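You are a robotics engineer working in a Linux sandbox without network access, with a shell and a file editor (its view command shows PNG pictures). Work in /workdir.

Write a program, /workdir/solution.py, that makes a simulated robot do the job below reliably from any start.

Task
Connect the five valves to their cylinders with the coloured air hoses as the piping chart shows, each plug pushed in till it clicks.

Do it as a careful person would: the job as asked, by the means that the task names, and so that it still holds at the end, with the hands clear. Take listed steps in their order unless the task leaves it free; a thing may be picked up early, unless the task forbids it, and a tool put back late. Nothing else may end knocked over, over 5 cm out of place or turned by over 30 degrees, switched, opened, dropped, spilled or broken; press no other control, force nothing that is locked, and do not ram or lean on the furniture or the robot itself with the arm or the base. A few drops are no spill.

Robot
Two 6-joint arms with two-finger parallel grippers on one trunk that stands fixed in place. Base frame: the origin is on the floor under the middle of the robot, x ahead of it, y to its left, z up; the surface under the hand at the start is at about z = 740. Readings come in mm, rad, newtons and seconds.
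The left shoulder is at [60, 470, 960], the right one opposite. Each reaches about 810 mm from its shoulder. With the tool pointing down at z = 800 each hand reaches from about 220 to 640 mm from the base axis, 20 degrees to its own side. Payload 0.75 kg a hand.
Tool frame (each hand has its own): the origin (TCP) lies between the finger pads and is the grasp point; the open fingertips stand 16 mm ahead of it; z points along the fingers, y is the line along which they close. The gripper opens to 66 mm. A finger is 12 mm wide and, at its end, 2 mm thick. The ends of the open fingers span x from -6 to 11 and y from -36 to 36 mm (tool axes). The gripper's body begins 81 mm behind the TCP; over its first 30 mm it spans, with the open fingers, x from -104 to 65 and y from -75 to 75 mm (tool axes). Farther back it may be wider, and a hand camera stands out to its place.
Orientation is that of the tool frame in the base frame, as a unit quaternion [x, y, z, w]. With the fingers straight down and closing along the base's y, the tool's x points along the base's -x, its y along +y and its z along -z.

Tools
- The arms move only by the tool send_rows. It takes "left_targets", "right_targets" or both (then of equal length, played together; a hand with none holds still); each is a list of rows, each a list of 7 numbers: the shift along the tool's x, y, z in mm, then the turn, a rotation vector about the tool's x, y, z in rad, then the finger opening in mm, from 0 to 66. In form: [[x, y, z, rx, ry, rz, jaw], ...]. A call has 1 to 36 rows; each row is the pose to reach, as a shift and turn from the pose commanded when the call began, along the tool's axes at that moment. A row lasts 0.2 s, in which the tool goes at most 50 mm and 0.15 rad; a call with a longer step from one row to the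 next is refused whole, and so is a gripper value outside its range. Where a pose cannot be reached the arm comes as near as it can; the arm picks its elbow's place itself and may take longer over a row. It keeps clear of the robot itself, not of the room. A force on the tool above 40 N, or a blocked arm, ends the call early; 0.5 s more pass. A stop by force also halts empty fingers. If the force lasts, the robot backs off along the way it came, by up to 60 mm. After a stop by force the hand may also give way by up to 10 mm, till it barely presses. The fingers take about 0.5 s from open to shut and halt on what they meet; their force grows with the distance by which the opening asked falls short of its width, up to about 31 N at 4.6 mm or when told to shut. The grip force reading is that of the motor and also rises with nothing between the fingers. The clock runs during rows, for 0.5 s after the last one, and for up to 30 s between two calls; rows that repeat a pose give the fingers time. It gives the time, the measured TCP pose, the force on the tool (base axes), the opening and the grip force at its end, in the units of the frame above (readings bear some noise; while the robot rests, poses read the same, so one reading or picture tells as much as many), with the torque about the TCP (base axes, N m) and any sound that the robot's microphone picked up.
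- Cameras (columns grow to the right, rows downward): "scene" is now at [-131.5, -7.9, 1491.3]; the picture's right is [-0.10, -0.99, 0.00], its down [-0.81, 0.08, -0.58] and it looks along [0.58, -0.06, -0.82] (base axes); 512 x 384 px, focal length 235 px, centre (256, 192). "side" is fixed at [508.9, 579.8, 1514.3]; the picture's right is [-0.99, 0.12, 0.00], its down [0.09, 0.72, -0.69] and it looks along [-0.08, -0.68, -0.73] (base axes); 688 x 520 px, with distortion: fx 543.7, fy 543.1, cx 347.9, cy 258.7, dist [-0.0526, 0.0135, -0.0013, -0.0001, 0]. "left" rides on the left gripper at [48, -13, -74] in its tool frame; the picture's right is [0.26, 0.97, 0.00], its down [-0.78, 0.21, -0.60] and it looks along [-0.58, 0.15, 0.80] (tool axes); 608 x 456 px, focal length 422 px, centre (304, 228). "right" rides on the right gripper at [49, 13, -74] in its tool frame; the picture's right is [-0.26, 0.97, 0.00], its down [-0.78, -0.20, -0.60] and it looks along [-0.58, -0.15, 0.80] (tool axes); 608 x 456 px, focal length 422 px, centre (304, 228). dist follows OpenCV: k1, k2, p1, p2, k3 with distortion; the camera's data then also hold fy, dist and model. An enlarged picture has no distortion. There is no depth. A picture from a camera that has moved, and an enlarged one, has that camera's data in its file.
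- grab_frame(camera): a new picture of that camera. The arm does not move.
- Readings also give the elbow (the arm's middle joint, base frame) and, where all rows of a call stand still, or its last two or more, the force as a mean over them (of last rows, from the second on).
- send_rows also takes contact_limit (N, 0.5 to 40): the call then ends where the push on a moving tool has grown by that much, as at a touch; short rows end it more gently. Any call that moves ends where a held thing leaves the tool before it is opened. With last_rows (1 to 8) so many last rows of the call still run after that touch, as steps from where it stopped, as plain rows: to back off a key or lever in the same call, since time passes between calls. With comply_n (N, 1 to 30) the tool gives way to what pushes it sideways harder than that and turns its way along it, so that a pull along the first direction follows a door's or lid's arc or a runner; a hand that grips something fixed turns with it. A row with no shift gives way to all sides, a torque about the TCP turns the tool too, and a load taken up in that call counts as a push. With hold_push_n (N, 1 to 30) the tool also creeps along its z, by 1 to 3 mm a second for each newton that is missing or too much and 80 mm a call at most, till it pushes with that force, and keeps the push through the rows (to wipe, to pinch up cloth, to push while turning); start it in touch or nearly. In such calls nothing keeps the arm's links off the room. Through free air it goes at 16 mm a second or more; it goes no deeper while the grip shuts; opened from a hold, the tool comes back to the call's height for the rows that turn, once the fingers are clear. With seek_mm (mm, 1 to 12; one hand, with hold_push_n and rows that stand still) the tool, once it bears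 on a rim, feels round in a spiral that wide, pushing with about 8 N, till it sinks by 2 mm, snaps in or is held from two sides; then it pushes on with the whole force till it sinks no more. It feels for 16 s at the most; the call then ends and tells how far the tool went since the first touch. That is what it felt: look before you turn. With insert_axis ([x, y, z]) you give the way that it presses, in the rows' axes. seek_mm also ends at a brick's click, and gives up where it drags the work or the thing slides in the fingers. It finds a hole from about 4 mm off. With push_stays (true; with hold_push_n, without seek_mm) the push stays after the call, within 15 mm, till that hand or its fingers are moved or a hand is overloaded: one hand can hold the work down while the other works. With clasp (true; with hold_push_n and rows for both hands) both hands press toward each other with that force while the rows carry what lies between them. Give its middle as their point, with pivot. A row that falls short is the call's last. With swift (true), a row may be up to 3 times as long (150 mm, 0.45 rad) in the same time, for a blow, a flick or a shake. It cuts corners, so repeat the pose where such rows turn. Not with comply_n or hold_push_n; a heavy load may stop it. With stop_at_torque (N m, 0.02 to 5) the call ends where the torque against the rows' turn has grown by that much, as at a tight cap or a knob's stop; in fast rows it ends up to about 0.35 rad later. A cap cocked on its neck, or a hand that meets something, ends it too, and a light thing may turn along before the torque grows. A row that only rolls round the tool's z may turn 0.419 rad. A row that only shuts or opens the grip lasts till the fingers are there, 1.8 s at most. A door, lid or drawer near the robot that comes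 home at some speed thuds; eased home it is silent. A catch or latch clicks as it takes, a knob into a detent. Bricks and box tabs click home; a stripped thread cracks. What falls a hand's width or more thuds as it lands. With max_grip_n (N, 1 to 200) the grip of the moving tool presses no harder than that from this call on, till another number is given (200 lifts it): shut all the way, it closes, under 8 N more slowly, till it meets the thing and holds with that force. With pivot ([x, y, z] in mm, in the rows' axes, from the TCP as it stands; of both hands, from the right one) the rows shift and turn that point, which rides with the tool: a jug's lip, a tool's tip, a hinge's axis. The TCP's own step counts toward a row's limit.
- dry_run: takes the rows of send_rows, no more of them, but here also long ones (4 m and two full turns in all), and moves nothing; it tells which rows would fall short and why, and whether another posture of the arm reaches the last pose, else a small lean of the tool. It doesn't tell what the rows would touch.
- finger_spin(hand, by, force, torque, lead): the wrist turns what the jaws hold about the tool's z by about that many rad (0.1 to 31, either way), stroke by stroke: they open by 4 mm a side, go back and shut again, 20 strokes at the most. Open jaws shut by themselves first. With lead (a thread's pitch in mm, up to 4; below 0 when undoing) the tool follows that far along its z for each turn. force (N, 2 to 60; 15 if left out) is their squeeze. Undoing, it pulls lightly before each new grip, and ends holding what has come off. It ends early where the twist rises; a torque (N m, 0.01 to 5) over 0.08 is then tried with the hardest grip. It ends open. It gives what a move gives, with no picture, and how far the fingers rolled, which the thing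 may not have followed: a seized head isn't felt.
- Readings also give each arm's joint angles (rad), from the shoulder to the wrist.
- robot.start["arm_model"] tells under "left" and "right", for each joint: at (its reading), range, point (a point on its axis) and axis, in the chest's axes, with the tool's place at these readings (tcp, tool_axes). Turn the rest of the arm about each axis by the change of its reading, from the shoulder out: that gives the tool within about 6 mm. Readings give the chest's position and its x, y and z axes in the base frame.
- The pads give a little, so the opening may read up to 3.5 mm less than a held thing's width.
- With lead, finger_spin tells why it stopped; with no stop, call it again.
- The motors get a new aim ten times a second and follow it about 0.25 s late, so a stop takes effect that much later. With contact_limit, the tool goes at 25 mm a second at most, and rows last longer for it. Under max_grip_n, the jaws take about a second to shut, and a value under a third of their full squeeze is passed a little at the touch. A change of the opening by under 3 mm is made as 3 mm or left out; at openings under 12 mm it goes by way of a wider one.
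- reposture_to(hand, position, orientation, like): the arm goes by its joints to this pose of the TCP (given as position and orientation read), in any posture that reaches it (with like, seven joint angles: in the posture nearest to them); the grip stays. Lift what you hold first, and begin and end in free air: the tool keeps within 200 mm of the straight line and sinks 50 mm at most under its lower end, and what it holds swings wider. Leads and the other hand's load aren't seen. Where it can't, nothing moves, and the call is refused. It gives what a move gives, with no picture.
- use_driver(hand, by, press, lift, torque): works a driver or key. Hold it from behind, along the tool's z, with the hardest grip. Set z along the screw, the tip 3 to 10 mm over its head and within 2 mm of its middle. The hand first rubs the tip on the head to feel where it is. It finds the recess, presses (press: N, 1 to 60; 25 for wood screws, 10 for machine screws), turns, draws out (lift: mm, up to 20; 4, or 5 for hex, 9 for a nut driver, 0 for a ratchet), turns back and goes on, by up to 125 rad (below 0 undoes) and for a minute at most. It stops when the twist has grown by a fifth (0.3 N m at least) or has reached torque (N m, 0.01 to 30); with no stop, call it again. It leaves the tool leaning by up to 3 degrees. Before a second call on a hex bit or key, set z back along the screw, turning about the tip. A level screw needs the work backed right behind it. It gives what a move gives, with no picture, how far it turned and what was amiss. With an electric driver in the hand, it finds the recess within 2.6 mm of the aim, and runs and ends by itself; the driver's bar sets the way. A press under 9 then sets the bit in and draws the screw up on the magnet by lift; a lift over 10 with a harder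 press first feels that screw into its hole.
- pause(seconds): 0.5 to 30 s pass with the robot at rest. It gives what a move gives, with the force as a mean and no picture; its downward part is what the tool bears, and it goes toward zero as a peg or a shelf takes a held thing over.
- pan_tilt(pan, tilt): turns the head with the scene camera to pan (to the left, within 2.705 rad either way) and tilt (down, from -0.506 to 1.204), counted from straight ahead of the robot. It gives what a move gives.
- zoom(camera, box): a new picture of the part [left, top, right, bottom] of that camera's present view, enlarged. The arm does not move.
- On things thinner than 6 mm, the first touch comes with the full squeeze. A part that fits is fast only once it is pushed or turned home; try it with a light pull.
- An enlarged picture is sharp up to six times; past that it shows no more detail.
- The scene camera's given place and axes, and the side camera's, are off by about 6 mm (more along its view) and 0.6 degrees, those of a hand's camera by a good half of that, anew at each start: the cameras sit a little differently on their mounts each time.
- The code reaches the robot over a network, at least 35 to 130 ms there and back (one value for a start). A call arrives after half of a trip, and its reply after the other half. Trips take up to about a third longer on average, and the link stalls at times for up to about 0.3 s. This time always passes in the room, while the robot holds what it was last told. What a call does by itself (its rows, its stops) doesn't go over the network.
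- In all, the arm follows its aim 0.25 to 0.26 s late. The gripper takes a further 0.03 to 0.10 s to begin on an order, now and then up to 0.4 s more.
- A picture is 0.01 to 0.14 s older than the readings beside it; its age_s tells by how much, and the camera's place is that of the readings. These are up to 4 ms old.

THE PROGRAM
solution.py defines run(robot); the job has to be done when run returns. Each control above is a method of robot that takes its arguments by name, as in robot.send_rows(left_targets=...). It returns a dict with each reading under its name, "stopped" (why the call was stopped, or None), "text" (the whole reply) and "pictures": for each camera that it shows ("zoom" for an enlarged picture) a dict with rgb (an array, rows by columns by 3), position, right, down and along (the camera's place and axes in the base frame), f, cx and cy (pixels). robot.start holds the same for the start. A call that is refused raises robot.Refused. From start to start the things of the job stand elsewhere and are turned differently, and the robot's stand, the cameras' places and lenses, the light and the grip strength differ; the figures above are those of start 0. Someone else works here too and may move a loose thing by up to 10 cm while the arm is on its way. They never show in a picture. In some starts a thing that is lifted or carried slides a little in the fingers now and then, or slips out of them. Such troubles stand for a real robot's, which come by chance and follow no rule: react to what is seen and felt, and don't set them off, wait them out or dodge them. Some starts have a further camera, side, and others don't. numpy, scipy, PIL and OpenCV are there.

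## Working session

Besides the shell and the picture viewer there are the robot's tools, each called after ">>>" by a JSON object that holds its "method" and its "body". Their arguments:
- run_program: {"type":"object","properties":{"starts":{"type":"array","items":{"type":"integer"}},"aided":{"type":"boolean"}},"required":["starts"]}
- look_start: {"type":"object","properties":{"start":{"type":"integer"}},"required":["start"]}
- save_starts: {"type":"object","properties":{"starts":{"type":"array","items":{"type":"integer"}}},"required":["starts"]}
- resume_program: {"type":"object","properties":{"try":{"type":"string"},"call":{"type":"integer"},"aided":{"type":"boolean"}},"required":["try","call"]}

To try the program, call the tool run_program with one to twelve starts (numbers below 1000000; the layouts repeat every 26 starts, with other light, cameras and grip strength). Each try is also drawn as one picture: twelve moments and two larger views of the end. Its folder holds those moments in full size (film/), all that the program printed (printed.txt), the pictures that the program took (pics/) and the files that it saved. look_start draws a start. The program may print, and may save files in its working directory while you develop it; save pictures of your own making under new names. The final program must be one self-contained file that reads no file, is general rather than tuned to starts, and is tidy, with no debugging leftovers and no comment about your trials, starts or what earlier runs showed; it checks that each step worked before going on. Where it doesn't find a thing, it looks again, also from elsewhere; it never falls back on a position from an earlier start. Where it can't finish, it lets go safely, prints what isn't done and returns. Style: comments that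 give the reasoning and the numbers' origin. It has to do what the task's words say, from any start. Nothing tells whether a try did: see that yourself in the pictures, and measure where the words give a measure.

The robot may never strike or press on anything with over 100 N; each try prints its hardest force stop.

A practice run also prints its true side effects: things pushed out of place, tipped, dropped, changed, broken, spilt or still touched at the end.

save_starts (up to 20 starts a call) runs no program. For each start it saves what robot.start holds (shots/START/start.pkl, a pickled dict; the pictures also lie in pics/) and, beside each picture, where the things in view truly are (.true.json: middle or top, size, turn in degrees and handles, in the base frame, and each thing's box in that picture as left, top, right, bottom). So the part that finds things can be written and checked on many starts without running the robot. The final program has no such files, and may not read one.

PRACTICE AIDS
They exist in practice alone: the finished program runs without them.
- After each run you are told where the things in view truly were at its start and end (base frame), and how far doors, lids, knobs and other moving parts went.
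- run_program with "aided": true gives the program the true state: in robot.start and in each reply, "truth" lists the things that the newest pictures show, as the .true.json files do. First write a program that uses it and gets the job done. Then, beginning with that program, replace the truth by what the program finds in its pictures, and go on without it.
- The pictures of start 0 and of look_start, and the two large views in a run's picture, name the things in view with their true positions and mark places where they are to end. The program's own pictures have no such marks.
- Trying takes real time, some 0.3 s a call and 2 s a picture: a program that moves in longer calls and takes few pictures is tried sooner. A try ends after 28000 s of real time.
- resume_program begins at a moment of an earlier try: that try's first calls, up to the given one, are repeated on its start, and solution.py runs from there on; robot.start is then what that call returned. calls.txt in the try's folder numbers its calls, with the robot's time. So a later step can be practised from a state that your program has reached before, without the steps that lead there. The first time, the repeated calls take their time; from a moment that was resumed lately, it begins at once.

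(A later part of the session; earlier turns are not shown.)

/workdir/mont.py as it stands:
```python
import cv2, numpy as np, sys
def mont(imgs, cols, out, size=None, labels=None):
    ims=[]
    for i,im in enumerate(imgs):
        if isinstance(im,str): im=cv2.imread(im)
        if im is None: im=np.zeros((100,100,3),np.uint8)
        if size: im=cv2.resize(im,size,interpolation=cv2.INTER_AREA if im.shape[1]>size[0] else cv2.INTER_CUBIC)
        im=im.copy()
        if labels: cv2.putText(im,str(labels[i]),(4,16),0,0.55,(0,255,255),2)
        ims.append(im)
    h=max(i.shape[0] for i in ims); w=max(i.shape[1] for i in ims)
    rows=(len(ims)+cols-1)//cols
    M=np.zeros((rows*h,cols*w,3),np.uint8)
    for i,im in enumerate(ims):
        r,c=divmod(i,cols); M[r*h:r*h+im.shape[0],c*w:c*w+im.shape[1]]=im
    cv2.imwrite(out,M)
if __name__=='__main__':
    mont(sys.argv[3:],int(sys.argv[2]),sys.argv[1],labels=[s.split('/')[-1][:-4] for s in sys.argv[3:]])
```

>>> {"method": "run_program", "body": {"starts": [135,161,187,148,137,142,150,152,153,165,136,213]}}

```text
start 135: the program ran to its end; ended at 1281 s after 836 calls; force stops 0; side effects: none; picture: runs/035_start135/film.png
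truly, at the start (base frame, mm): red air hose middle [425.0, -186.0, 745.0]; red hose plug middle [427.0, 41.0, 748.0], turned 2.0 degrees; red hose plug middle [423.0, -412.0, 748.0], turned 179.0 degrees; blue air hose middle [341.0, -33.0, 745.0]; blue hose plug middle [352.0, 192.0, 747.0], turned 180.0 degrees; blue hose plug middle [285.0, -246.0, 748.0], turned -38.0 degrees; yellow air hose middle [462.0, -147.0, 745.0]; yellow hose plug middle [465.0, 80.0, 748.0], turned 179.0 degrees; yellow hose plug middle [459.0, -373.0, 748.0], turned 179.0 degrees; black air hose middle [345.0, -194.0, 747.0]; black hose plug middle [504.0, -59.0, 747.0], turned 115.0 degrees; black hose plug middle [284.0, -400.0, 747.0], turned -1.0 degrees; green air hose middle [409.0, -91.0, 745.0]; green hose plug middle [419.0, 135.0, 748.0], turned 177.0 degrees; green hose plug middle [400.0, -318.0, 748.0], turned 176.0 degrees
truly, at the end (base frame, mm): red air hose middle [416.0, 82.0, 765.0]; red hose plug middle [531.0, 4.0, 780.0], turned -87.0 degrees; red hose plug middle [531.0, 155.0, 780.0], turned -91.0 degrees; blue air hose middle [421.0, -135.0, 768.0]; blue hose plug middle [531.0, -245.0, 780.0], turned 89.0 degrees; blue hose plug middle [531.0, -38.0, 780.0], turned 90.0 degrees; yellow air hose middle [418.0, 7.0, 760.0]; yellow hose plug middle [531.0, -80.0, 780.0], turned -81.0 degrees; yellow hose plug middle [531.0, 85.0, 780.0], turned 100.0 degrees; black air hose middle [429.0, -245.0, 761.0]; black hose plug middle [530.0, -375.0, 780.0], turned 87.0 degrees; black hose plug middle [531.0, -122.0, 780.0], turned 92.0 degrees; green air hose middle [417.0, -233.0, 761.0]; green hose plug middle [531.0, -310.0, 780.0], turned -89.0 degrees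; green hose plug middle [531.0, -164.0, 780.0], turned -93.0 degrees; red tape gun middle [459.0, 377.0, 769.0], turned 5.0 degrees
seated 10 steps 22 cpu 163 real 1808

start 161: the program ran to its end; ended at 1115 s after 742 calls; force stops 0; side effects: none; picture: runs/035_start161/film.png
truly, at the start (base frame, mm): red air hose middle [425.0, -186.0, 745.0]; red hose plug middle [427.0, 41.0, 748.0], turned 2.0 degrees; red hose plug middle [423.0, -412.0, 748.0], turned 179.0 degrees; blue air hose middle [341.0, -33.0, 745.0]; blue hose plug middle [352.0, 192.0, 747.0], turned 180.0 degrees; blue hose plug middle [285.0, -246.0, 748.0], turned -38.0 degrees; yellow air hose middle [462.0, -147.0, 745.0]; yellow hose plug middle [465.0, 80.0, 748.0], turned 179.0 degrees; yellow hose plug middle [459.0, -373.0, 748.0], turned 179.0 degrees; black air hose middle [345.0, -194.0, 747.0]; black hose plug middle [504.0, -59.0, 747.0], turned 115.0 degrees; black hose plug middle [284.0, -400.0, 747.0], turned -1.0 degrees; green air hose middle [409.0, -91.0, 745.0]; green hose plug middle [419.0, 135.0, 748.0], turned 177.0 degrees; green hose plug middle [400.0, -318.0, 748.0], turned 176.0 degrees
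truly, at the end (base frame, mm): red air hose middle [416.0, 82.0, 763.0]; red hose plug middle [531.0, 4.0, 780.0], turned 90.0 degrees; red hose plug middle [531.0, 155.0, 780.0], turned 90.0 degrees; blue air hose middle [424.0, -138.0, 761.0]; blue hose plug middle [531.0, -245.0, 779.0], turned -51.0 degrees; yellow air hose middle [416.0, 4.0, 769.0]; yellow hose plug middle [531.0, -80.0, 780.0], turned -85.0 degrees; yellow hose plug middle [531.0, 85.0, 780.0], turned -95.0 degrees; black air hose middle [429.0, -245.0, 761.0]; black hose plug middle [530.0, -375.0, 780.0], turned 87.0 degrees; black hose plug middle [531.0, -122.0, 780.0], turned 92.0 degrees; green air hose middle [416.0, -232.0, 763.0]; green hose plug middle [531.0, -310.0, 780.0], turned -81.0 degrees; green hose plug middle [531.0, -164.0, 780.0], turned -93.0 degrees; red tape gun middle [459.0, 377.0, 769.0], turned 5.0 degrees; brown carton back bottom flap middle [344.0, 610.0, 751.0], turned to 0.0 degrees (shut 90.0, open 0.0)
truly, parts that move: brown carton back bottom flap turns from 90 (shut) to 0 (open) degrees: 0 at the start, 0 to 0 on the way, 0 at the end
seated 10 steps 15 cpu 125 real 1656

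start 187: the program ran to its end; ended at 1097 s after 673 calls; force stops 0; side effects: none; picture: runs/035_start187/film.png
truly, at the start (base frame, mm): red air hose middle [425.0, -186.0, 745.0]; red hose plug middle [427.0, 41.0, 748.0], turned 2.0 degrees; red hose plug middle [423.0, -412.0, 748.0], turned 179.0 degrees; blue air hose middle [341.0, -33.0, 745.0]; blue hose plug middle [352.0, 192.0, 747.0], turned 180.0 degrees; blue hose plug middle [285.0, -246.0, 748.0], turned -38.0 degrees; yellow air hose middle [462.0, -147.0, 745.0]; yellow hose plug middle [465.0, 80.0, 748.0], turned 179.0 degrees; yellow hose plug middle [459.0, -373.0, 748.0], turned 179.0 degrees; black air hose middle [345.0, -194.0, 747.0]; black hose plug middle [504.0, -59.0, 747.0], turned 115.0 degrees; black hose plug middle [284.0, -400.0, 747.0], turned -1.0 degrees; green air hose middle [409.0, -91.0, 745.0]; green hose plug middle [419.0, 135.0, 748.0], turned 177.0 degrees; green hose plug middle [400.0, -318.0, 748.0], turned 176.0 degrees
truly, at the end (base frame, mm): red air hose middle [417.0, 83.0, 761.0]; red hose plug middle [531.0, 4.0, 780.0], turned -90.0 degrees; red hose plug middle [531.0, 155.0, 780.0], turned -93.0 degrees; blue air hose middle [422.0, -137.0, 764.0]; blue hose plug middle [531.0, -245.0, 780.0], turned 79.0 degrees; blue hose plug middle [531.0, -38.0, 779.0], turned -96.0 degrees; yellow air hose middle [417.0, 6.0, 764.0]; yellow hose plug middle [531.0, -80.0, 780.0], turned -88.0 degrees; yellow hose plug middle [531.0, 85.0, 780.0], turned -108.0 degrees; black air hose middle [429.0, -244.0, 761.0]; black hose plug middle [530.0, -375.0, 780.0], turned 85.0 degrees; black hose plug middle [531.0, -122.0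, 780.0], turned 90.0 degrees; green air hose middle [417.0, -233.0, 761.0]; green hose plug middle [531.0, -310.0, 780.0], turned -88.0 degrees; green hose plug middle [531.0, -164.0, 780.0], turned -91.0 degrees; red tape gun middle [459.0, 377.0, 769.0], turned 5.0 degrees
seated 10 steps 17 cpu 150 real 1511

start 148: the program ran to its end; ended at 1023 s after 704 calls; force stops 0; side effects: none; picture: runs/035_start148/film.png
truly, at the start (base frame, mm): red air hose middle [347.0, -173.0, 748.0]; red hose plug middle [350.0, 54.0, 748.0], turned -3.0 degrees; red hose plug middle [335.0, -399.0, 748.0], turned 177.0 degrees; blue air hose middle [249.0, -19.0, 745.0]; blue hose plug middle [234.0, 207.0, 748.0], turned 4.0 degrees; blue hose plug middle [263.0, -245.0, 748.0], turned -177.0 degrees; yellow air hose middle [420.0, -188.0, 745.0]; yellow hose plug middle [420.0, 39.0, 748.0], turned 177.0 degrees; yellow hose plug middle [412.0, -413.0, 748.0], turned 174.0 degrees; black air hose middle [372.0, -116.0, 748.0]; black hose plug middle [256.0, 78.0, 748.0], turned -139.0 degrees; black hose plug middle [459.0, -323.0, 748.0], turned 8.0 degrees; green air hose middle [309.0, -64.0, 745.0]; green hose plug middle [299.0, 163.0, 748.0], turned -179.0 degrees; green hose plug middle [323.0, -290.0, 748.0], turned 6.0 degrees
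truly, at the end (base frame, mm): red air hose middle [367.0, 82.0, 762.0]; red hose plug middle [481.0, 4.0, 780.0], turned -89.0 degrees; red hose plug middle [481.0, 155.0, 780.0], turned -91.0 degrees; blue air hose middle [371.0, -139.0, 768.0]; blue hose plug middle [481.0, -245.0, 780.0], turned -91.0 degrees; blue hose plug middle [481.0, -38.0, 780.0], turned -89.0 degrees; yellow air hose middle [367.0, 7.0, 762.0]; yellow hose plug middle [481.0, -80.0, 780.0], turned 89.0 degrees; yellow hose plug middle [481.0, 85.0, 780.0], turned -119.0 degrees; black air hose middle [380.0, -239.0, 768.0]; black hose plug middle [481.0, -122.0, 780.0], turned -88.0 degrees; black hose plug middle [479.0, -375.0, 780.0], turned -96.0 degrees; green air hose middle [367.0, -232.0, 761.0]; green hose plug middle [481.0, -310.0, 780.0], turned 90.0 degrees; green hose plug middle [481.0, -164.0, 780.0], turned 91.0 degrees; red tape gun middle [409.0, 377.0, 769.0], turned 5.0 degrees
seated 10 steps 14 cpu 97 real 1515

start 137: the program ran to its end; ended at 942 s after 664 calls; force stops 0; side effects: none; picture: runs/035_start137/film.png
truly, at the start (base frame, mm): red air hose middle [505.0, -123.0, 746.0]; red hose plug middle [534.0, 99.0, 747.0], turned 168.0 degrees; red hose plug middle [510.0, -349.0, 747.0], turned 2.0 degrees; blue air hose middle [307.0, 45.0, 745.0]; blue hose plug middle [335.0, 270.0, 748.0], turned -7.0 degrees; blue hose plug middle [278.0, -179.0, 748.0], turned 172.0 degrees; yellow air hose middle [497.0, 44.0, 745.0]; yellow hose plug middle [496.0, 270.0, 748.0], turned 179.0 degrees; yellow hose plug middle [482.0, -180.0, 748.0], turned -60.0 degrees; black air hose middle [349.0, 65.0, 745.0]; black hose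 plug middle [373.0, 290.0, 748.0], turned 156.0 degrees; black hose plug middle [334.0, -161.0, 748.0], turned 175.0 degrees; green air hose middle [373.0, -55.0, 745.0]; green hose plug middle [380.0, 170.0, 748.0], turned 172.0 degrees; green hose plug middle [377.0, -282.0, 748.0], turned -179.0 degrees; red tape gun middle [459.0, 427.0, 769.0], turned 5.0 degrees
truly, at the end (base frame, mm): red air hose middle [416.0, 135.0, 762.0]; red hose plug middle [531.0, 54.0, 780.0], turned 87.0 degrees; red hose plug middle [531.0, 205.0, 780.0], turned 91.0 degrees; blue air hose middle [420.0, -89.0, 768.0]; blue hose plug middle [530.0, -195.0, 780.0], turned -87.0 degrees; blue hose plug middle [531.0, 12.0, 780.0], turned -90.0 degrees; yellow air hose middle [417.0, 57.0, 761.0]; yellow hose plug middle [531.0, -30.0, 780.0], turned 86.0 degrees; yellow hose plug middle [531.0, 135.0, 780.0], turned 91.0 degrees; black air hose middle [428.0, -196.0, 767.0]; black hose plug middle [531.0, -325.0, 780.0], turned -89.0 degrees; black hose plug middle [531.0, -72.0, 780.0], turned -91.0 degrees; green air hose middle [417.0, -182.0, 761.0]; green hose plug middle [531.0, -260.0, 780.0], turned 90.0 degrees; green hose plug middle [531.0, -114.0, 780.0], turned 101.0 degrees; red tape gun middle [459.0, 427.0, 769.0], turned 5.0 degrees
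seated 10 steps 14 cpu 64 real 1336

start 142: the program ran to its end; ended at 896 s after 602 calls; force stops 0; side effects: none; picture: runs/035_start142/film.png
truly, at the start (base frame, mm): red air hose middle [339.0, -38.0, 745.0]; red hose plug middle [300.0, 185.0, 748.0], turned -172.0 degrees; red hose plug middle [377.0, -261.0, 748.0], turned -172.0 degrees; blue air hose middle [246.0, -41.0, 745.0]; blue hose plug middle [230.0, 185.0, 748.0], turned 4.0 degrees; blue hose plug middle [262.0, -267.0, 748.0], turned -176.0 degrees; yellow air hose middle [390.0, -184.0, 745.0]; yellow hose plug middle [405.0, 42.0, 748.0], turned 176.0 degrees; yellow hose plug middle [375.0, -410.0, 748.0], turned 176.0 degrees; black air hose middle [338.0, -220.0, 745.0]; black hose plug middle [341.0, 7.0, 748.0], turned -4.0 degrees; black hose plug middle [332.0, -446.0, 747.0], turned 179.0 degrees; green air hose middle [457.0, 36.0, 745.0]; green hose plug middle [475.0, 262.0, 748.0], turned 175.0 degrees; green hose plug middle [437.0, -190.0, 748.0], turned 175.0 degrees
truly, at the end (base frame, mm): red air hose middle [367.0, 86.0, 761.0]; red hose plug middle [481.0, 4.0, 780.0], turned -87.0 degrees; red hose plug middle [481.0, 155.0, 780.0], turned -93.0 degrees; blue air hose middle [371.0, -138.0, 769.0]; blue hose plug middle [481.0, -245.0, 780.0], turned -87.0 degrees; blue hose plug middle [482.0, -38.0, 780.0], turned -90.0 degrees; yellow air hose middle [367.0, 6.0, 762.0]; yellow hose plug middle [481.0, -80.0, 780.0], turned -86.0 degrees; yellow hose plug middle [481.0, 85.0, 780.0], turned -91.0 degrees; black air hose middle [378.0, -244.0, 768.0]; black hose plug middle [482.0, -375.0, 780.0], turned 88.0 degrees;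 black hose plug middle [481.0, -122.0, 780.0], turned -95.0 degrees; green air hose middle [367.0, -232.0, 761.0]; green hose plug middle [482.0, -310.0, 780.0], turned 90.0 degrees; green hose plug middle [482.0, -164.0, 780.0], turned 91.0 degrees; red tape gun middle [405.0, 366.0, 769.0], turned 6.0 degrees
seated 10 steps 11 cpu 84 real 1297

start 150: the program ran to its end; ended at 894 s after 626 calls; force stops 0; side effects: none; picture: runs/035_start150/film.png
truly, at the start (base frame, mm): red air hose middle [440.0, -68.0, 747.0]; red hose plug middle [379.0, 150.0, 747.0], turned 11.0 degrees; red hose plug middle [511.0, -283.0, 747.0], turned -160.0 degrees; blue air hose middle [303.0, -41.0, 745.0]; blue hose plug middle [323.0, 185.0, 748.0], turned -5.0 degrees; blue hose plug middle [284.0, -266.0, 748.0], turned 175.0 degrees; yellow air hose middle [466.0, -48.0, 745.0]; yellow hose plug middle [467.0, 178.0, 748.0], turned -176.0 degrees; yellow hose plug middle [428.0, -269.0, 748.0], turned -15.0 degrees; black air hose middle [338.0, -133.0, 745.0]; black hose plug middle [337.0, 94.0, 748.0], turned 180.0 degrees; black hose plug middle [338.0, -359.0, 748.0], turned 180.0 degrees; green air hose middle [397.0, -153.0, 745.0]; green hose plug middle [408.0, 74.0, 748.0], turned -11.0 degrees; green hose plug middle [393.0, -379.0, 748.0], turned 180.0 degrees
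truly, at the end (base frame, mm): red air hose middle [416.0, 35.0, 761.0]; red hose plug middle [531.0, -46.0, 780.0], turned 85.0 degrees; red hose plug middle [531.0, 105.0, 780.0], turned 91.0 degrees; blue air hose middle [421.0, -190.0, 764.0]; blue hose plug middle [531.0, -295.0, 780.0], turned -89.0 degrees; blue hose plug middle [531.0, -88.0, 780.0], turned -92.0 degrees; yellow air hose middle [417.0, -46.0, 764.0]; yellow hose plug middle [531.0, -130.0, 780.0], turned -87.0 degrees; yellow hose plug middle [531.0, 35.0, 780.0], turned -90.0 degrees; black air hose middle [427.0, -295.0, 769.0]; black hose plug middle [531.0, -425.0, 780.0], turned 89.0 degrees; black hose plug middle [530.0, -172.0, 780.0], turned 92.0 degrees; green air hose middle [417.0, -284.0, 760.0]; green hose plug middle [531.0, -360.0, 780.0], turned -85.0 degrees; green hose plug middle [531.0, -214.0, 780.0], turned -93.0 degrees; brown carton back bottom flap middle [344.0, 560.0, 751.0], turned to 0.0 degrees (shut 90.0, open 0.0)
truly, parts that move: brown carton back bottom flap turns from 90 (shut) to 0 (open) degrees: 0 at the start, 0 to 0 on the way, 0 at the end; brown carton right bottom flap turns from 90 (shut) to 0 (open) degrees: -0 at the start, -0 to -0 on the way, -0 at the end
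seated 10 steps 12 cpu 70 real 1308

start 152: the program ran to its end; ended at 974 s after 649 calls; force stops 0; side effects: none; picture: runs/035_start152/film.png
truly, at the start (base frame, mm): red air hose middle [364.0, -206.0, 745.0]; red hose plug middle [360.0, 21.0, 748.0], turned -180.0 degrees; red hose plug middle [369.0, -432.0, 748.0], turned -180.0 degrees; blue air hose middle [267.0, -37.0, 745.0]; blue hose plug middle [279.0, 189.0, 748.0], turned -3.0 degrees; blue hose plug middle [254.0, -263.0, 748.0], turned 176.0 degrees; yellow air hose middle [414.0, -135.0, 746.0]; yellow hose plug middle [466.0, 85.0, 748.0], turned -28.0 degrees; yellow hose plug middle [383.0, -359.0, 747.0], turned 174.0 degrees; black air hose middle [284.0, -99.0, 745.0]; black hose plug middle [290.0, 127.0, 748.0], turned 178.0 degrees; black hose plug middle [277.0, -326.0, 748.0], turned 178.0 degrees; green air hose middle [428.0, 33.0, 745.0]; green hose plug middle [406.0, 258.0, 748.0], turned 7.0 degrees; green hose plug middle [449.0, -192.0, 748.0], turned 177.0 degrees; piping chart middle [712.0, -194.0, 940.0], turned -86.0 degrees
truly, at the end (base frame, mm): red air hose middle [366.0, 83.0, 763.0]; red hose plug middle [481.0, 4.0, 780.0], turned 87.0 degrees; red hose plug middle [481.0, 155.0, 780.0], turned 89.0 degrees; blue air hose middle [370.0, -139.0, 767.0]; blue hose plug middle [480.0, -245.0, 780.0], turned -87.0 degrees; blue hose plug middle [481.0, -38.0, 780.0], turned -91.0 degrees; yellow air hose middle [368.0, 7.0, 761.0]; yellow hose plug middle [481.0, -80.0, 780.0], turned -90.0 degrees; yellow hose plug middle [481.0, 85.0, 780.0], turned -93.0 degrees; black air hose middle [378.0, -246.0, 768.0]; black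 hose plug middle [482.0, -375.0, 780.0], turned 89.0 degrees; black hose plug middle [481.0, -122.0, 780.0], turned 92.0 degrees; green air hose middle [367.0, -228.0, 760.0]; green hose plug middle [480.0, -310.0, 780.0], turned 87.0 degrees; green hose plug middle [481.0, -164.0, 780.0], turned 91.0 degrees; red tape gun middle [408.0, 378.0, 769.0], turned 5.0 degrees
seated 10 steps 14 cpu 81 real 1343

start 153: the program ran to its end; ended at 940 s after 643 calls; force stops 1, the hardest at 40 N; side effects: none; picture: runs/035_start153/film.png
truly, at the start (base frame, mm): red air hose middle [450.0, 67.0, 745.0]; red hose plug middle [488.0, 290.0, 748.0], turned 171.0 degrees; red hose plug middle [422.0, -158.0, 748.0], turned 177.0 degrees; blue air hose middle [311.0, -10.0, 745.0]; blue hose plug middle [299.0, 216.0, 748.0], turned 3.0 degrees; blue hose plug middle [323.0, -236.0, 748.0], turned -177.0 degrees; yellow air hose middle [470.0, -83.0, 746.0]; yellow hose plug middle [531.0, 130.0, 747.0], turned 154.0 degrees; yellow hose plug middle [477.0, -306.0, 747.0], turned 12.0 degrees; black air hose middle [379.0, -137.0, 745.0]; black hose plug middle [338.0, 86.0, 748.0], turned -170.0 degrees; black hose plug middle [420.0, -360.0, 748.0], turned -170.0 degrees; green air hose middle [462.0, 30.0, 746.0]; green hose plug middle [417.0, 252.0, 747.0], turned 6.0 degrees; green hose plug middle [503.0, -192.0, 747.0], turned -171.0 degrees
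truly, at the end (base frame, mm): red air hose middle [416.0, 135.0, 763.0]; red hose plug middle [531.0, 54.0, 780.0], turned -90.0 degrees; red hose plug middle [531.0, 205.0, 780.0], turned 90.0 degrees; blue air hose middle [420.0, -89.0, 769.0]; blue hose plug middle [531.0, -195.0, 780.0], turned 88.0 degrees; blue hose plug middle [531.0, 12.0, 780.0], turned 95.0 degrees; yellow air hose middle [417.0, 55.0, 761.0]; yellow hose plug middle [531.0, -30.0, 780.0], turned 86.0 degrees; yellow hose plug middle [531.0, 135.0, 780.0], turned 91.0 degrees; black air hose middle [427.0, -196.0, 768.0]; black hose plug middle [531.0, -325.0, 780.0], turned 89.0 degrees; black hose plug middle [531.0, -72.0, 780.0], turned 93.0 degrees; green air hose middle [417.0, -182.0, 761.0]; green hose plug middle [531.0, -260.0, 780.0], turned 89.0 degrees; green hose plug middle [531.0, -114.0, 780.0], turned 92.0 degrees; red tape gun middle [459.0, 427.0, 769.0], turned 5.0 degrees
seated 10 steps 12 cpu 64 real 1310

start 165: the program ran to its end; ended at 928 s after 662 calls; force stops 0; side effects: none; picture: runs/035_start165/film.png
truly, at the start (base frame, mm): red air hose middle [377.0, -9.0, 745.0]; red hose plug middle [350.0, 215.0, 747.0], turned -178.0 degrees; red hose plug middle [440.0, -226.0, 747.0], turned 19.0 degrees; blue air hose middle [283.0, -89.0, 745.0]; blue hose plug middle [276.0, 137.0, 748.0], turned 2.0 degrees; blue hose plug middle [291.0, -316.0, 748.0], turned -178.0 degrees; yellow air hose middle [508.0, -53.0, 745.0]; yellow hose plug middle [509.0, 173.0, 748.0], turned 179.0 degrees; yellow hose plug middle [507.0, -280.0, 748.0], turned 179.0 degrees; black air hose middle [388.0, 70.0, 746.0]; black hose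 plug middle [425.0, 292.0, 748.0], turned -10.0 degrees; black hose plug middle [324.0, -147.0, 747.0], turned 161.0 degrees; green air hose middle [426.0, -69.0, 745.0]; green hose plug middle [382.0, 149.0, 747.0], turned 18.0 degrees; green hose plug middle [398.0, -289.0, 747.0], turned 164.0 degrees; red tape gun middle [459.0, 427.0, 769.0], turned 5.0 degrees
truly, at the end (base frame, mm): red air hose middle [416.0, 135.0, 763.0]; red hose plug middle [531.0, 54.0, 780.0], turned 88.0 degrees; red hose plug middle [531.0, 205.0, 780.0], turned 88.0 degrees; blue air hose middle [420.0, -89.0, 767.0]; blue hose plug middle [531.0, -195.0, 780.0], turned -88.0 degrees; blue hose plug middle [531.0, 12.0, 780.0], turned -92.0 degrees; yellow air hose middle [418.0, 56.0, 761.0]; yellow hose plug middle [531.0, -30.0, 780.0], turned -89.0 degrees; yellow hose plug middle [531.0, 135.0, 780.0], turned -91.0 degrees; black air hose middle [428.0, -201.0, 767.0]; black hose plug middle [532.0, -325.0, 780.0], turned -90.0 degrees; black hose plug middle [531.0, -72.0, 780.0], turned -89.0 degrees; green air hose middle [416.0, -182.0, 761.0]; green hose plug middle [531.0, -260.0, 780.0], turned -88.0 degrees; green hose plug middle [531.0, -114.0, 780.0], turned -92.0 degrees; red tape gun middle [459.0, 427.0, 769.0], turned 5.0 degrees
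truly, parts that move: brown carton back bottom flap turns from 90 (shut) to 0 (open) degrees: 0 at the start, 0 to 0 on the way, 0 at the end
seated 10 steps 12 cpu 61 real 1322

start 136: the program ran to its end; ended at 829 s after 559 calls; force stops 0; side effects: none; picture: runs/035_start136/film.png
truly, at the start (base frame, mm): red air hose middle [492.0, -10.0, 748.0]; red hose plug middle [453.0, 213.0, 747.0], turned 12.0 degrees; red hose plug middle [524.0, -232.0, 748.0], turned -162.0 degrees; blue air hose middle [300.0, -53.0, 745.0]; blue hose plug middle [318.0, 173.0, 748.0], turned -4.0 degrees; blue hose plug middle [283.0, -279.0, 748.0], turned 175.0 degrees; yellow air hose middle [436.0, -11.0, 746.0]; yellow hose plug middle [503.0, 202.0, 748.0], turned -36.0 degrees; yellow hose plug middle [424.0, -235.0, 747.0], turned -174.0 degrees; black air hose middle [333.0, -183.0, 745.0]; black hose plug middle [326.0, 43.0, 748.0], turned -179.0 degrees; black hose plug middle [340.0, -409.0, 748.0], turned -179.0 degrees; green air hose middle [503.0, -140.0, 745.0]; green hose plug middle [520.0, 83.0, 747.0], turned -10.0 degrees; green hose plug middle [482.0, -365.0, 747.0], turned 174.0 degrees
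truly, at the end (base frame, mm): red air hose middle [416.0, 84.0, 765.0]; red hose plug middle [531.0, 4.0, 780.0], turned -91.0 degrees; red hose plug middle [531.0, 155.0, 780.0], turned -92.0 degrees; blue air hose middle [420.0, -139.0, 768.0]; blue hose plug middle [531.0, -245.0, 780.0], turned -62.0 degrees; blue hose plug middle [531.0, -38.0, 780.0], turned -92.0 degrees; yellow air hose middle [418.0, 6.0, 761.0]; yellow hose plug middle [531.0, -80.0, 780.0], turned -90.0 degrees; yellow hose plug middle [531.0, 85.0, 780.0], turned -92.0 degrees; black air hose middle [427.0, -246.0, 769.0]; black hose plug middle [531.0, -375.0, 780.0], turned 90.0 degrees; black hose plug middle [530.0, -122.0, 780.0], turned 92.0 degrees; green air hose middle [417.0, -233.0, 761.0]; green hose plug middle [531.0, -310.0, 780.0], turned -86.0 degrees; green hose plug middle [531.0, -164.0, 780.0], turned -92.0 degrees; red tape gun middle [459.0, 377.0, 769.0], turned 5.0 degrees
seated 10 steps 11 cpu 67 real 1193

start 213: the program ran to its end; ended at 1057 s after 703 calls; force stops 1, the hardest at 40 N; side effects: none; picture: runs/035_start213/film.png
truly, at the start (base frame, mm): red air hose middle [425.0, -186.0, 745.0]; red hose plug middle [427.0, 41.0, 748.0], turned 2.0 degrees; red hose plug middle [423.0, -412.0, 748.0], turned 179.0 degrees; blue air hose middle [341.0, -33.0, 745.0]; blue hose plug middle [352.0, 192.0, 747.0], turned 180.0 degrees; blue hose plug middle [285.0, -246.0, 748.0], turned -38.0 degrees; yellow air hose middle [462.0, -146.0, 745.0]; yellow hose plug middle [465.0, 80.0, 748.0], turned 179.0 degrees; yellow hose plug middle [459.0, -373.0, 748.0], turned 179.0 degrees; black air hose middle [345.0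, -194.0, 747.0]; black hose plug middle [504.0, -58.0, 747.0], turned 115.0 degrees; black hose plug middle [284.0, -400.0, 747.0], turned -1.0 degrees; green air hose middle [409.0, -91.0, 745.0]; green hose plug middle [418.0, 135.0, 748.0], turned 177.0 degrees; green hose plug middle [400.0, -318.0, 748.0], turned 176.0 degrees
truly, at the end (base frame, mm): red air hose middle [416.0, 81.0, 763.0]; red hose plug middle [531.0, 4.0, 780.0], turned 91.0 degrees; red hose plug middle [531.0, 155.0, 780.0], turned 90.0 degrees; blue air hose middle [423.0, -137.0, 761.0]; blue hose plug middle [532.0, -245.0, 780.0], turned -39.0 degrees; blue hose plug middle [531.0, -37.0, 780.0], turned -96.0 degrees; yellow air hose middle [416.0, 8.0, 768.0]; yellow hose plug middle [531.0, -80.0, 780.0], turned 88.0 degrees; yellow hose plug middle [531.0, 85.0, 780.0], turned 90.0 degrees; black air hose middle [430.0, -245.0, 761.0]; black hose plug middle [532.0, -375.0, 780.0], turned 89.0 degrees; black hose plug middle [531.0, -122.0, 780.0], turned 92.0 degrees; green air hose middle [416.0, -233.0, 762.0]; green hose plug middle [531.0, -310.0, 780.0], turned -89.0 degrees; green hose plug middle [531.0, -164.0, 780.0], turned -92.0 degrees; red tape gun middle [458.0, 378.0, 769.0], turned 5.0 degrees
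seated 10 steps 13 cpu 122 real 1557
```

```bash
cd /workdir; ./sum.sh runs/035* | grep -v '^$' | grep -v "c-\?[0-9]* PLUG\( far \[[-0-9 ]*\]\)\?\( x\)\? + OK$" | cut -c1-170
```

```text
== runs/035_start135
  PIN left blue [-188 271 -31] yaw 91 pitch 0 lean 20 roll 0 cost 0
143 L green E [-122 213] 88 l0 r0 cr 0.00 c217 LAY [-123 158] 88 
257 L yellow C [-81 156] 87 l0 r0 cr 0.00 c286 LAY [-115 236] 87 
279 L yellow C [-119 235] 95 l20 r0 cr 0.00 c141 LAY [-115 315] 95 
399 R red A [-110 93] 97 l20 r0 cr 0.00 c234 LAY [-115 133] 47 
423 R red A [-118 146] 72 l20 r0 cr 0.00 c179 LAY [-115 66] 22 
446 L blue B [-190 266] 85 l20 r0 cr 0.00 c319 LAY [-186 310] 85 
469 L blue B [-179 316] 83 l20 r0 cr 0.00 c200 LAY [-174 360] 83 
491 R blue B [-188 -88] -87 l40 r0 cr 0.79 c181 !something is in the way of a finger
517 R blue B [-190 -3] -91 l0 r0 BARE cr 0.00 c247 LAY [-219 -163] -91 
649 R red A [-138 53] 66 l15 r0 BARE cr 0.06 c405 !something is in the way of a finger
677 L red L1 [-120 93] 70 l0 r0 cr 0.00 c408 LAY [-115 133] 45 
698 L red A [-124 152] 73 l0 r0 cr 1.00 c330 LAY [-141 352] 73 
== runs/035_start136
31 R green E [-58 -283] -95 l0 r18 cr 0.00 c45 LAY [-115 -283] -95 
  PIN left red [-78 290 -31] yaw 98 pitch 0 lean 20 roll 0 cost 5
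== runs/035_start137
31 R green E [-162 -252] -87 l40 r0 cr 0.00 c168 PLUG far [-150 -424] x x + OK
163 L yellow C [-44 297] 89 l20 r0 back cr 0.00 c141 LAY [-115 297] 89 
185 L red A [-18 129] 78 l0 r-36 cr 0.00 c121 LAY [-141 249] 28 
314 L red A [-158 294] 83 l40 r0 cr 0.69 c85 !something is in the way of a finger
336 L red A [-158 294] 85 l20 r0 cr 0.46 c87 LAY [-141 214] 85 
== runs/035_start142
31 R green E [-53 -109] -96 l0 r-18 back cr 0.00 c-57 LAY [-141 -149] -96 
== runs/035_start148
31 L red A [-139 133] 95 l0 r0 cr 0.00 c176 LAY [-141 293] 95 
105 L red L1 [-188 385] 76 l40 r0 cr 0.00 c-199 PLUG x x + OK
183 R green E [-164 -209] -87 l40 r0 cr 0.00 c117 PLUG far [-150 -424] x x + OK
411 R yellow L2 [-81 -323] -78 l40 r0 cr 0.31 c257 !something is in the way of a finger
433 R yellow L2 [-80 -340] -88 l20 r0 back cr 0.00 c136 LAY [-141 -340] -88 
506 R yellow C [-139 -184] -77 l20 r0 cr 1.00 c-80 LAY [-115 -144] -77 
528 R yellow C [-100 -173] -71 l40 r0 cr 0.00 c-200 PLUG x x + OK
== runs/035_start150
124 L red A [-159 272] 102 l20 r0 cr 0.00 c198 LAY [-167 352] 102 
431 R black D [-176 -230] -78 l20 r0 cr 1.00 c318 !something is in the way of a finger
503 R black LIFT [-152 -381] -71 l40 r0 cr 0.00 c-182 PLUG x x x + OK
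== runs/035_start152
31 R yellow L2 [-107 -278] -92 l20 r0 cr 0.80 c207 !something is in the way of a finger
53 L yellow C [-25 163] 74 l0 r36 back cr 0.00 c88 LAY [-115 203] 74 
374 L red A [-127 99] 93 l0 r0 cr 0.00 c248 LAY [-115 139] 43 
396 L red A [-122 156] 72 l20 r0 cr 1.00 c194 LAY [-167 356] 72 
== runs/035_start153
31 L yellow C [-14 149] 42 l40 r-12 cr 0.00 c17 !it lies awkwardly
42 L yellow C [-9 159] 64 l20 r-36 cr 0.00 c29 LAY [-141 239] -11 
171 R green E [-37 -160] -77 l40 r24 cr 0.00 c45 PLUG far [-150 -424] x x + OK
369 L red L1 [-186 406] 78 l40 r12 cr 0.00 c-179 PLUG STOP + OK
== runs/035_start161
  PIN left blue [-188 271 -31] yaw 91 pitch 0 lean 20 roll 0 cost 0
253 L green E [-122 213] 90 l0 r0 cr 0.00 c235 LAY [-122 158] 90 
390 L red A [-101 123] 85 l0 r0 cr 0.78 c221 LAY [-167 203] 85 
549 L yellow C [-90 149] 88 l0 r0 cr 0.00 c262 LAY [-115 189] 63 
570 L yellow C [-120 199] 88 l20 r0 cr 0.00 c254 LAY [-115 119] -62 
598 R yellow L2 [-105 -177] -57 l40 r0 cr 0.51 c251 PLUG far [-150 -175] !the plug does not show in the fingers LAY [-105 -175] -56 
== runs/035_start165
31 L yellow C [-31 202] 90 l0 r36 back cr 0.00 c-36 LAY [-167 322] 90 
57 L yellow C [-170 322] 92 l40 r0 cr 0.00 c-60 PLUG far [-150 340] x x + OK
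  PIN left red [-191 245 -31] yaw 97 pitch 0 lean 20 roll 0 cost 0
197 R green E [-141 -258] -102 l40 r0 cr 0.00 c261 PLUG far [-150 -424] <heard: thud> + OK
255 R green L4 [-172 -412] -72 l40 r0 cr 0.00 c-200 PLUG x x + OK
333 L black D [-97 207] 72 l20 r0 cr 0.00 c210 LAY [-75 274] 72 
== runs/035_start187
  PIN left blue [-188 271 -31] yaw 89 pitch 0 lean 20 roll 0 cost 0
136 L green E [-122 213] 88 l0 r0 cr 0.00 c217 LAY [-124 158] 88 
249 L yellow C [-82 154] 80 l0 r0 cr 0.00 c276 LAY [-115 234] 80 
272 R red A [-131 26] 102 l20 r0 cr 1.00 c236 LAY [-219 226] 77 
352 L red L1 [-170 397] 72 l40 r18 cr 0.93 c-67 !something is in the way of a finger
416 R blue B [-215 -44] -89 l40 r12 cr 0.00 c247 !it lies awkwardly
425 L blue B [-215 -42] -93 l40 r0 cr 0.00 c156 LAY [-219 -122] -68 
544 L yellow C [-111 209] 92 l20 r0 cr 0.00 c332 LAY [-115 129] 42 
== runs/035_start213
  PIN left blue [-188 271 -31] yaw 89 pitch 0 lean 20 roll 0 cost 0
260 L green E [-122 213] 88 l0 r0 cr 0.00 c222 LAY [-123 158] 88 
376 L red A [-110 119] 87 l0 r0 cr 0.25 c187 LAY [-115 239] 87 
514 L yellow C [-91 156] 88 l0 r0 cr 0.00 c271 LAY [-115 196] 63 
535 L yellow C [-120 206] 82 l40 r-24 cr 0.00 c144 PLUG far [-150 340] STOP x + OK
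```

```bash
cd /workdir; ./sum.sh runs/035_start135 runs/035_start142 | cut -c1-150; R=runs/035_start135; python3 mont.py v/a.png 3 $(ls $R/d*_survey.jpg | sed -n '3,20p'); python3 mont.py v/b.png 3 runs/035_start142/d*_survey.jpg
```

```text
== runs/035_start135

  PIN left blue [-188 271 -31] yaw 91 pitch 0 lean 20 roll 0 cost 0
45 R black D [-256 -326] -90 l40 r0 cr 0.00 c153 PLUG far [-150 -382] + OK
100 R black LIFT [-180 -377] -76 l40 r0 cr 0.00 c-188 PLUG + OK
143 L green E [-122 213] 88 l0 r0 cr 0.00 c217 LAY [-123 158] 88 
164 R green E [-145 -291] -93 l40 r0 cr 0.00 c16 PLUG far [-150 -424] + OK
214 R green L4 [-169 -412] -74 l40 r0 cr 0.00 c-194 PLUG + OK
257 L yellow C [-81 156] 87 l0 r0 cr 0.00 c286 LAY [-115 236] 87 
279 L yellow C [-119 235] 95 l20 r0 cr 0.00 c141 LAY [-115 315] 95 
302 L yellow C [-113 316] 96 l40 r0 cr 0.00 c89 PLUG far [-150 340] + OK
355 L yellow L2 [-153 338] 75 l40 r0 cr 0.00 c-200 PLUG + OK
399 R red A [-110 93] 97 l20 r0 cr 0.00 c234 LAY [-115 133] 47 
423 R red A [-118 146] 72 l20 r0 cr 0.00 c179 LAY [-115 66] 22 
446 L blue B [-190 266] 85 l20 r0 cr 0.00 c319 LAY [-186 310] 85 
469 L blue B [-179 316] 83 l20 r0 cr 0.00 c200 LAY [-174 360] 83 
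491 R blue B [-188 -88] -87 l40 r0 cr 0.79 c181 !something is in the way of a finger
517 R blue B [-190 -3] -91 l0 r0 BARE cr 0.00 c247 LAY [-219 -163] -91 
539 R blue B [-214 -246] -84 l40 r0 cr 0.00 c217 PLUG far [-150 -298] + OK
590 R blue L3 [-164 -291] -71 l40 r0 cr 0.00 c-200 PLUG x + OK
649 R red A [-138 53] 66 l15 r0 BARE cr 0.06 c405 !something is in the way of a finger
677 L red L1 [-120 93] 70 l0 r0 cr 0.00 c408 LAY [-115 133] 45 
698 L red A [-124 152] 73 l0 r0 cr 1.00 c330 LAY [-141 352] 73 
722 L red A [-143 359] 75 l40 r0 cr 0.00 c178 PLUG far [-130 354] x + OK
792 L red L1 [-224 406] 95 l40 r0 cr 0.00 c-196 PLUG + OK
== runs/035_start142
31 R green E [-53 -109] -96 l0 r-18 back cr 0.00 c-57 LAY [-141 -149] -96 
52 R green E [-141 -149] -101 l40 r0 cr 0.19 c-65 PLUG far [-125 -429] x + OK
125 R green L4 [-127 -430] -72 l40 r0 cr 0.00 c-194 PLUG + OK
167 R black D [-156 -369] -88 l40 r0 cr 0.00 c103 PLUG far [-150 -382] x + OK
236 R black LIFT [-172 -375] -73 l40 r0 cr 0.00 c-188 PLUG + OK
278 L red A [-192 262] 102 l40 r0 cr 0.00 c192 PLUG far [-130 354] x + OK
348 L red L1 [-204 405] 84 l40 r0 cr 0.00 c-185 PLUG + OK
390 R yellow L2 [-115 -330] -93 l40 r0 cr 0.00 c220 PLUG far [-150 -175] + OK
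440 R yellow C [-142 -174] -77 l40 r0 cr 1.00 c-70 PLUG x + OK
503 R blue B [-232 -188] -85 l40 r-24 cr 0.00 c270 PLUG far [-150 -298] + OK
560 R blue L3 [-212 -290] -90 l40 r0 cr 0.00 c-200 PLUG + OK
```

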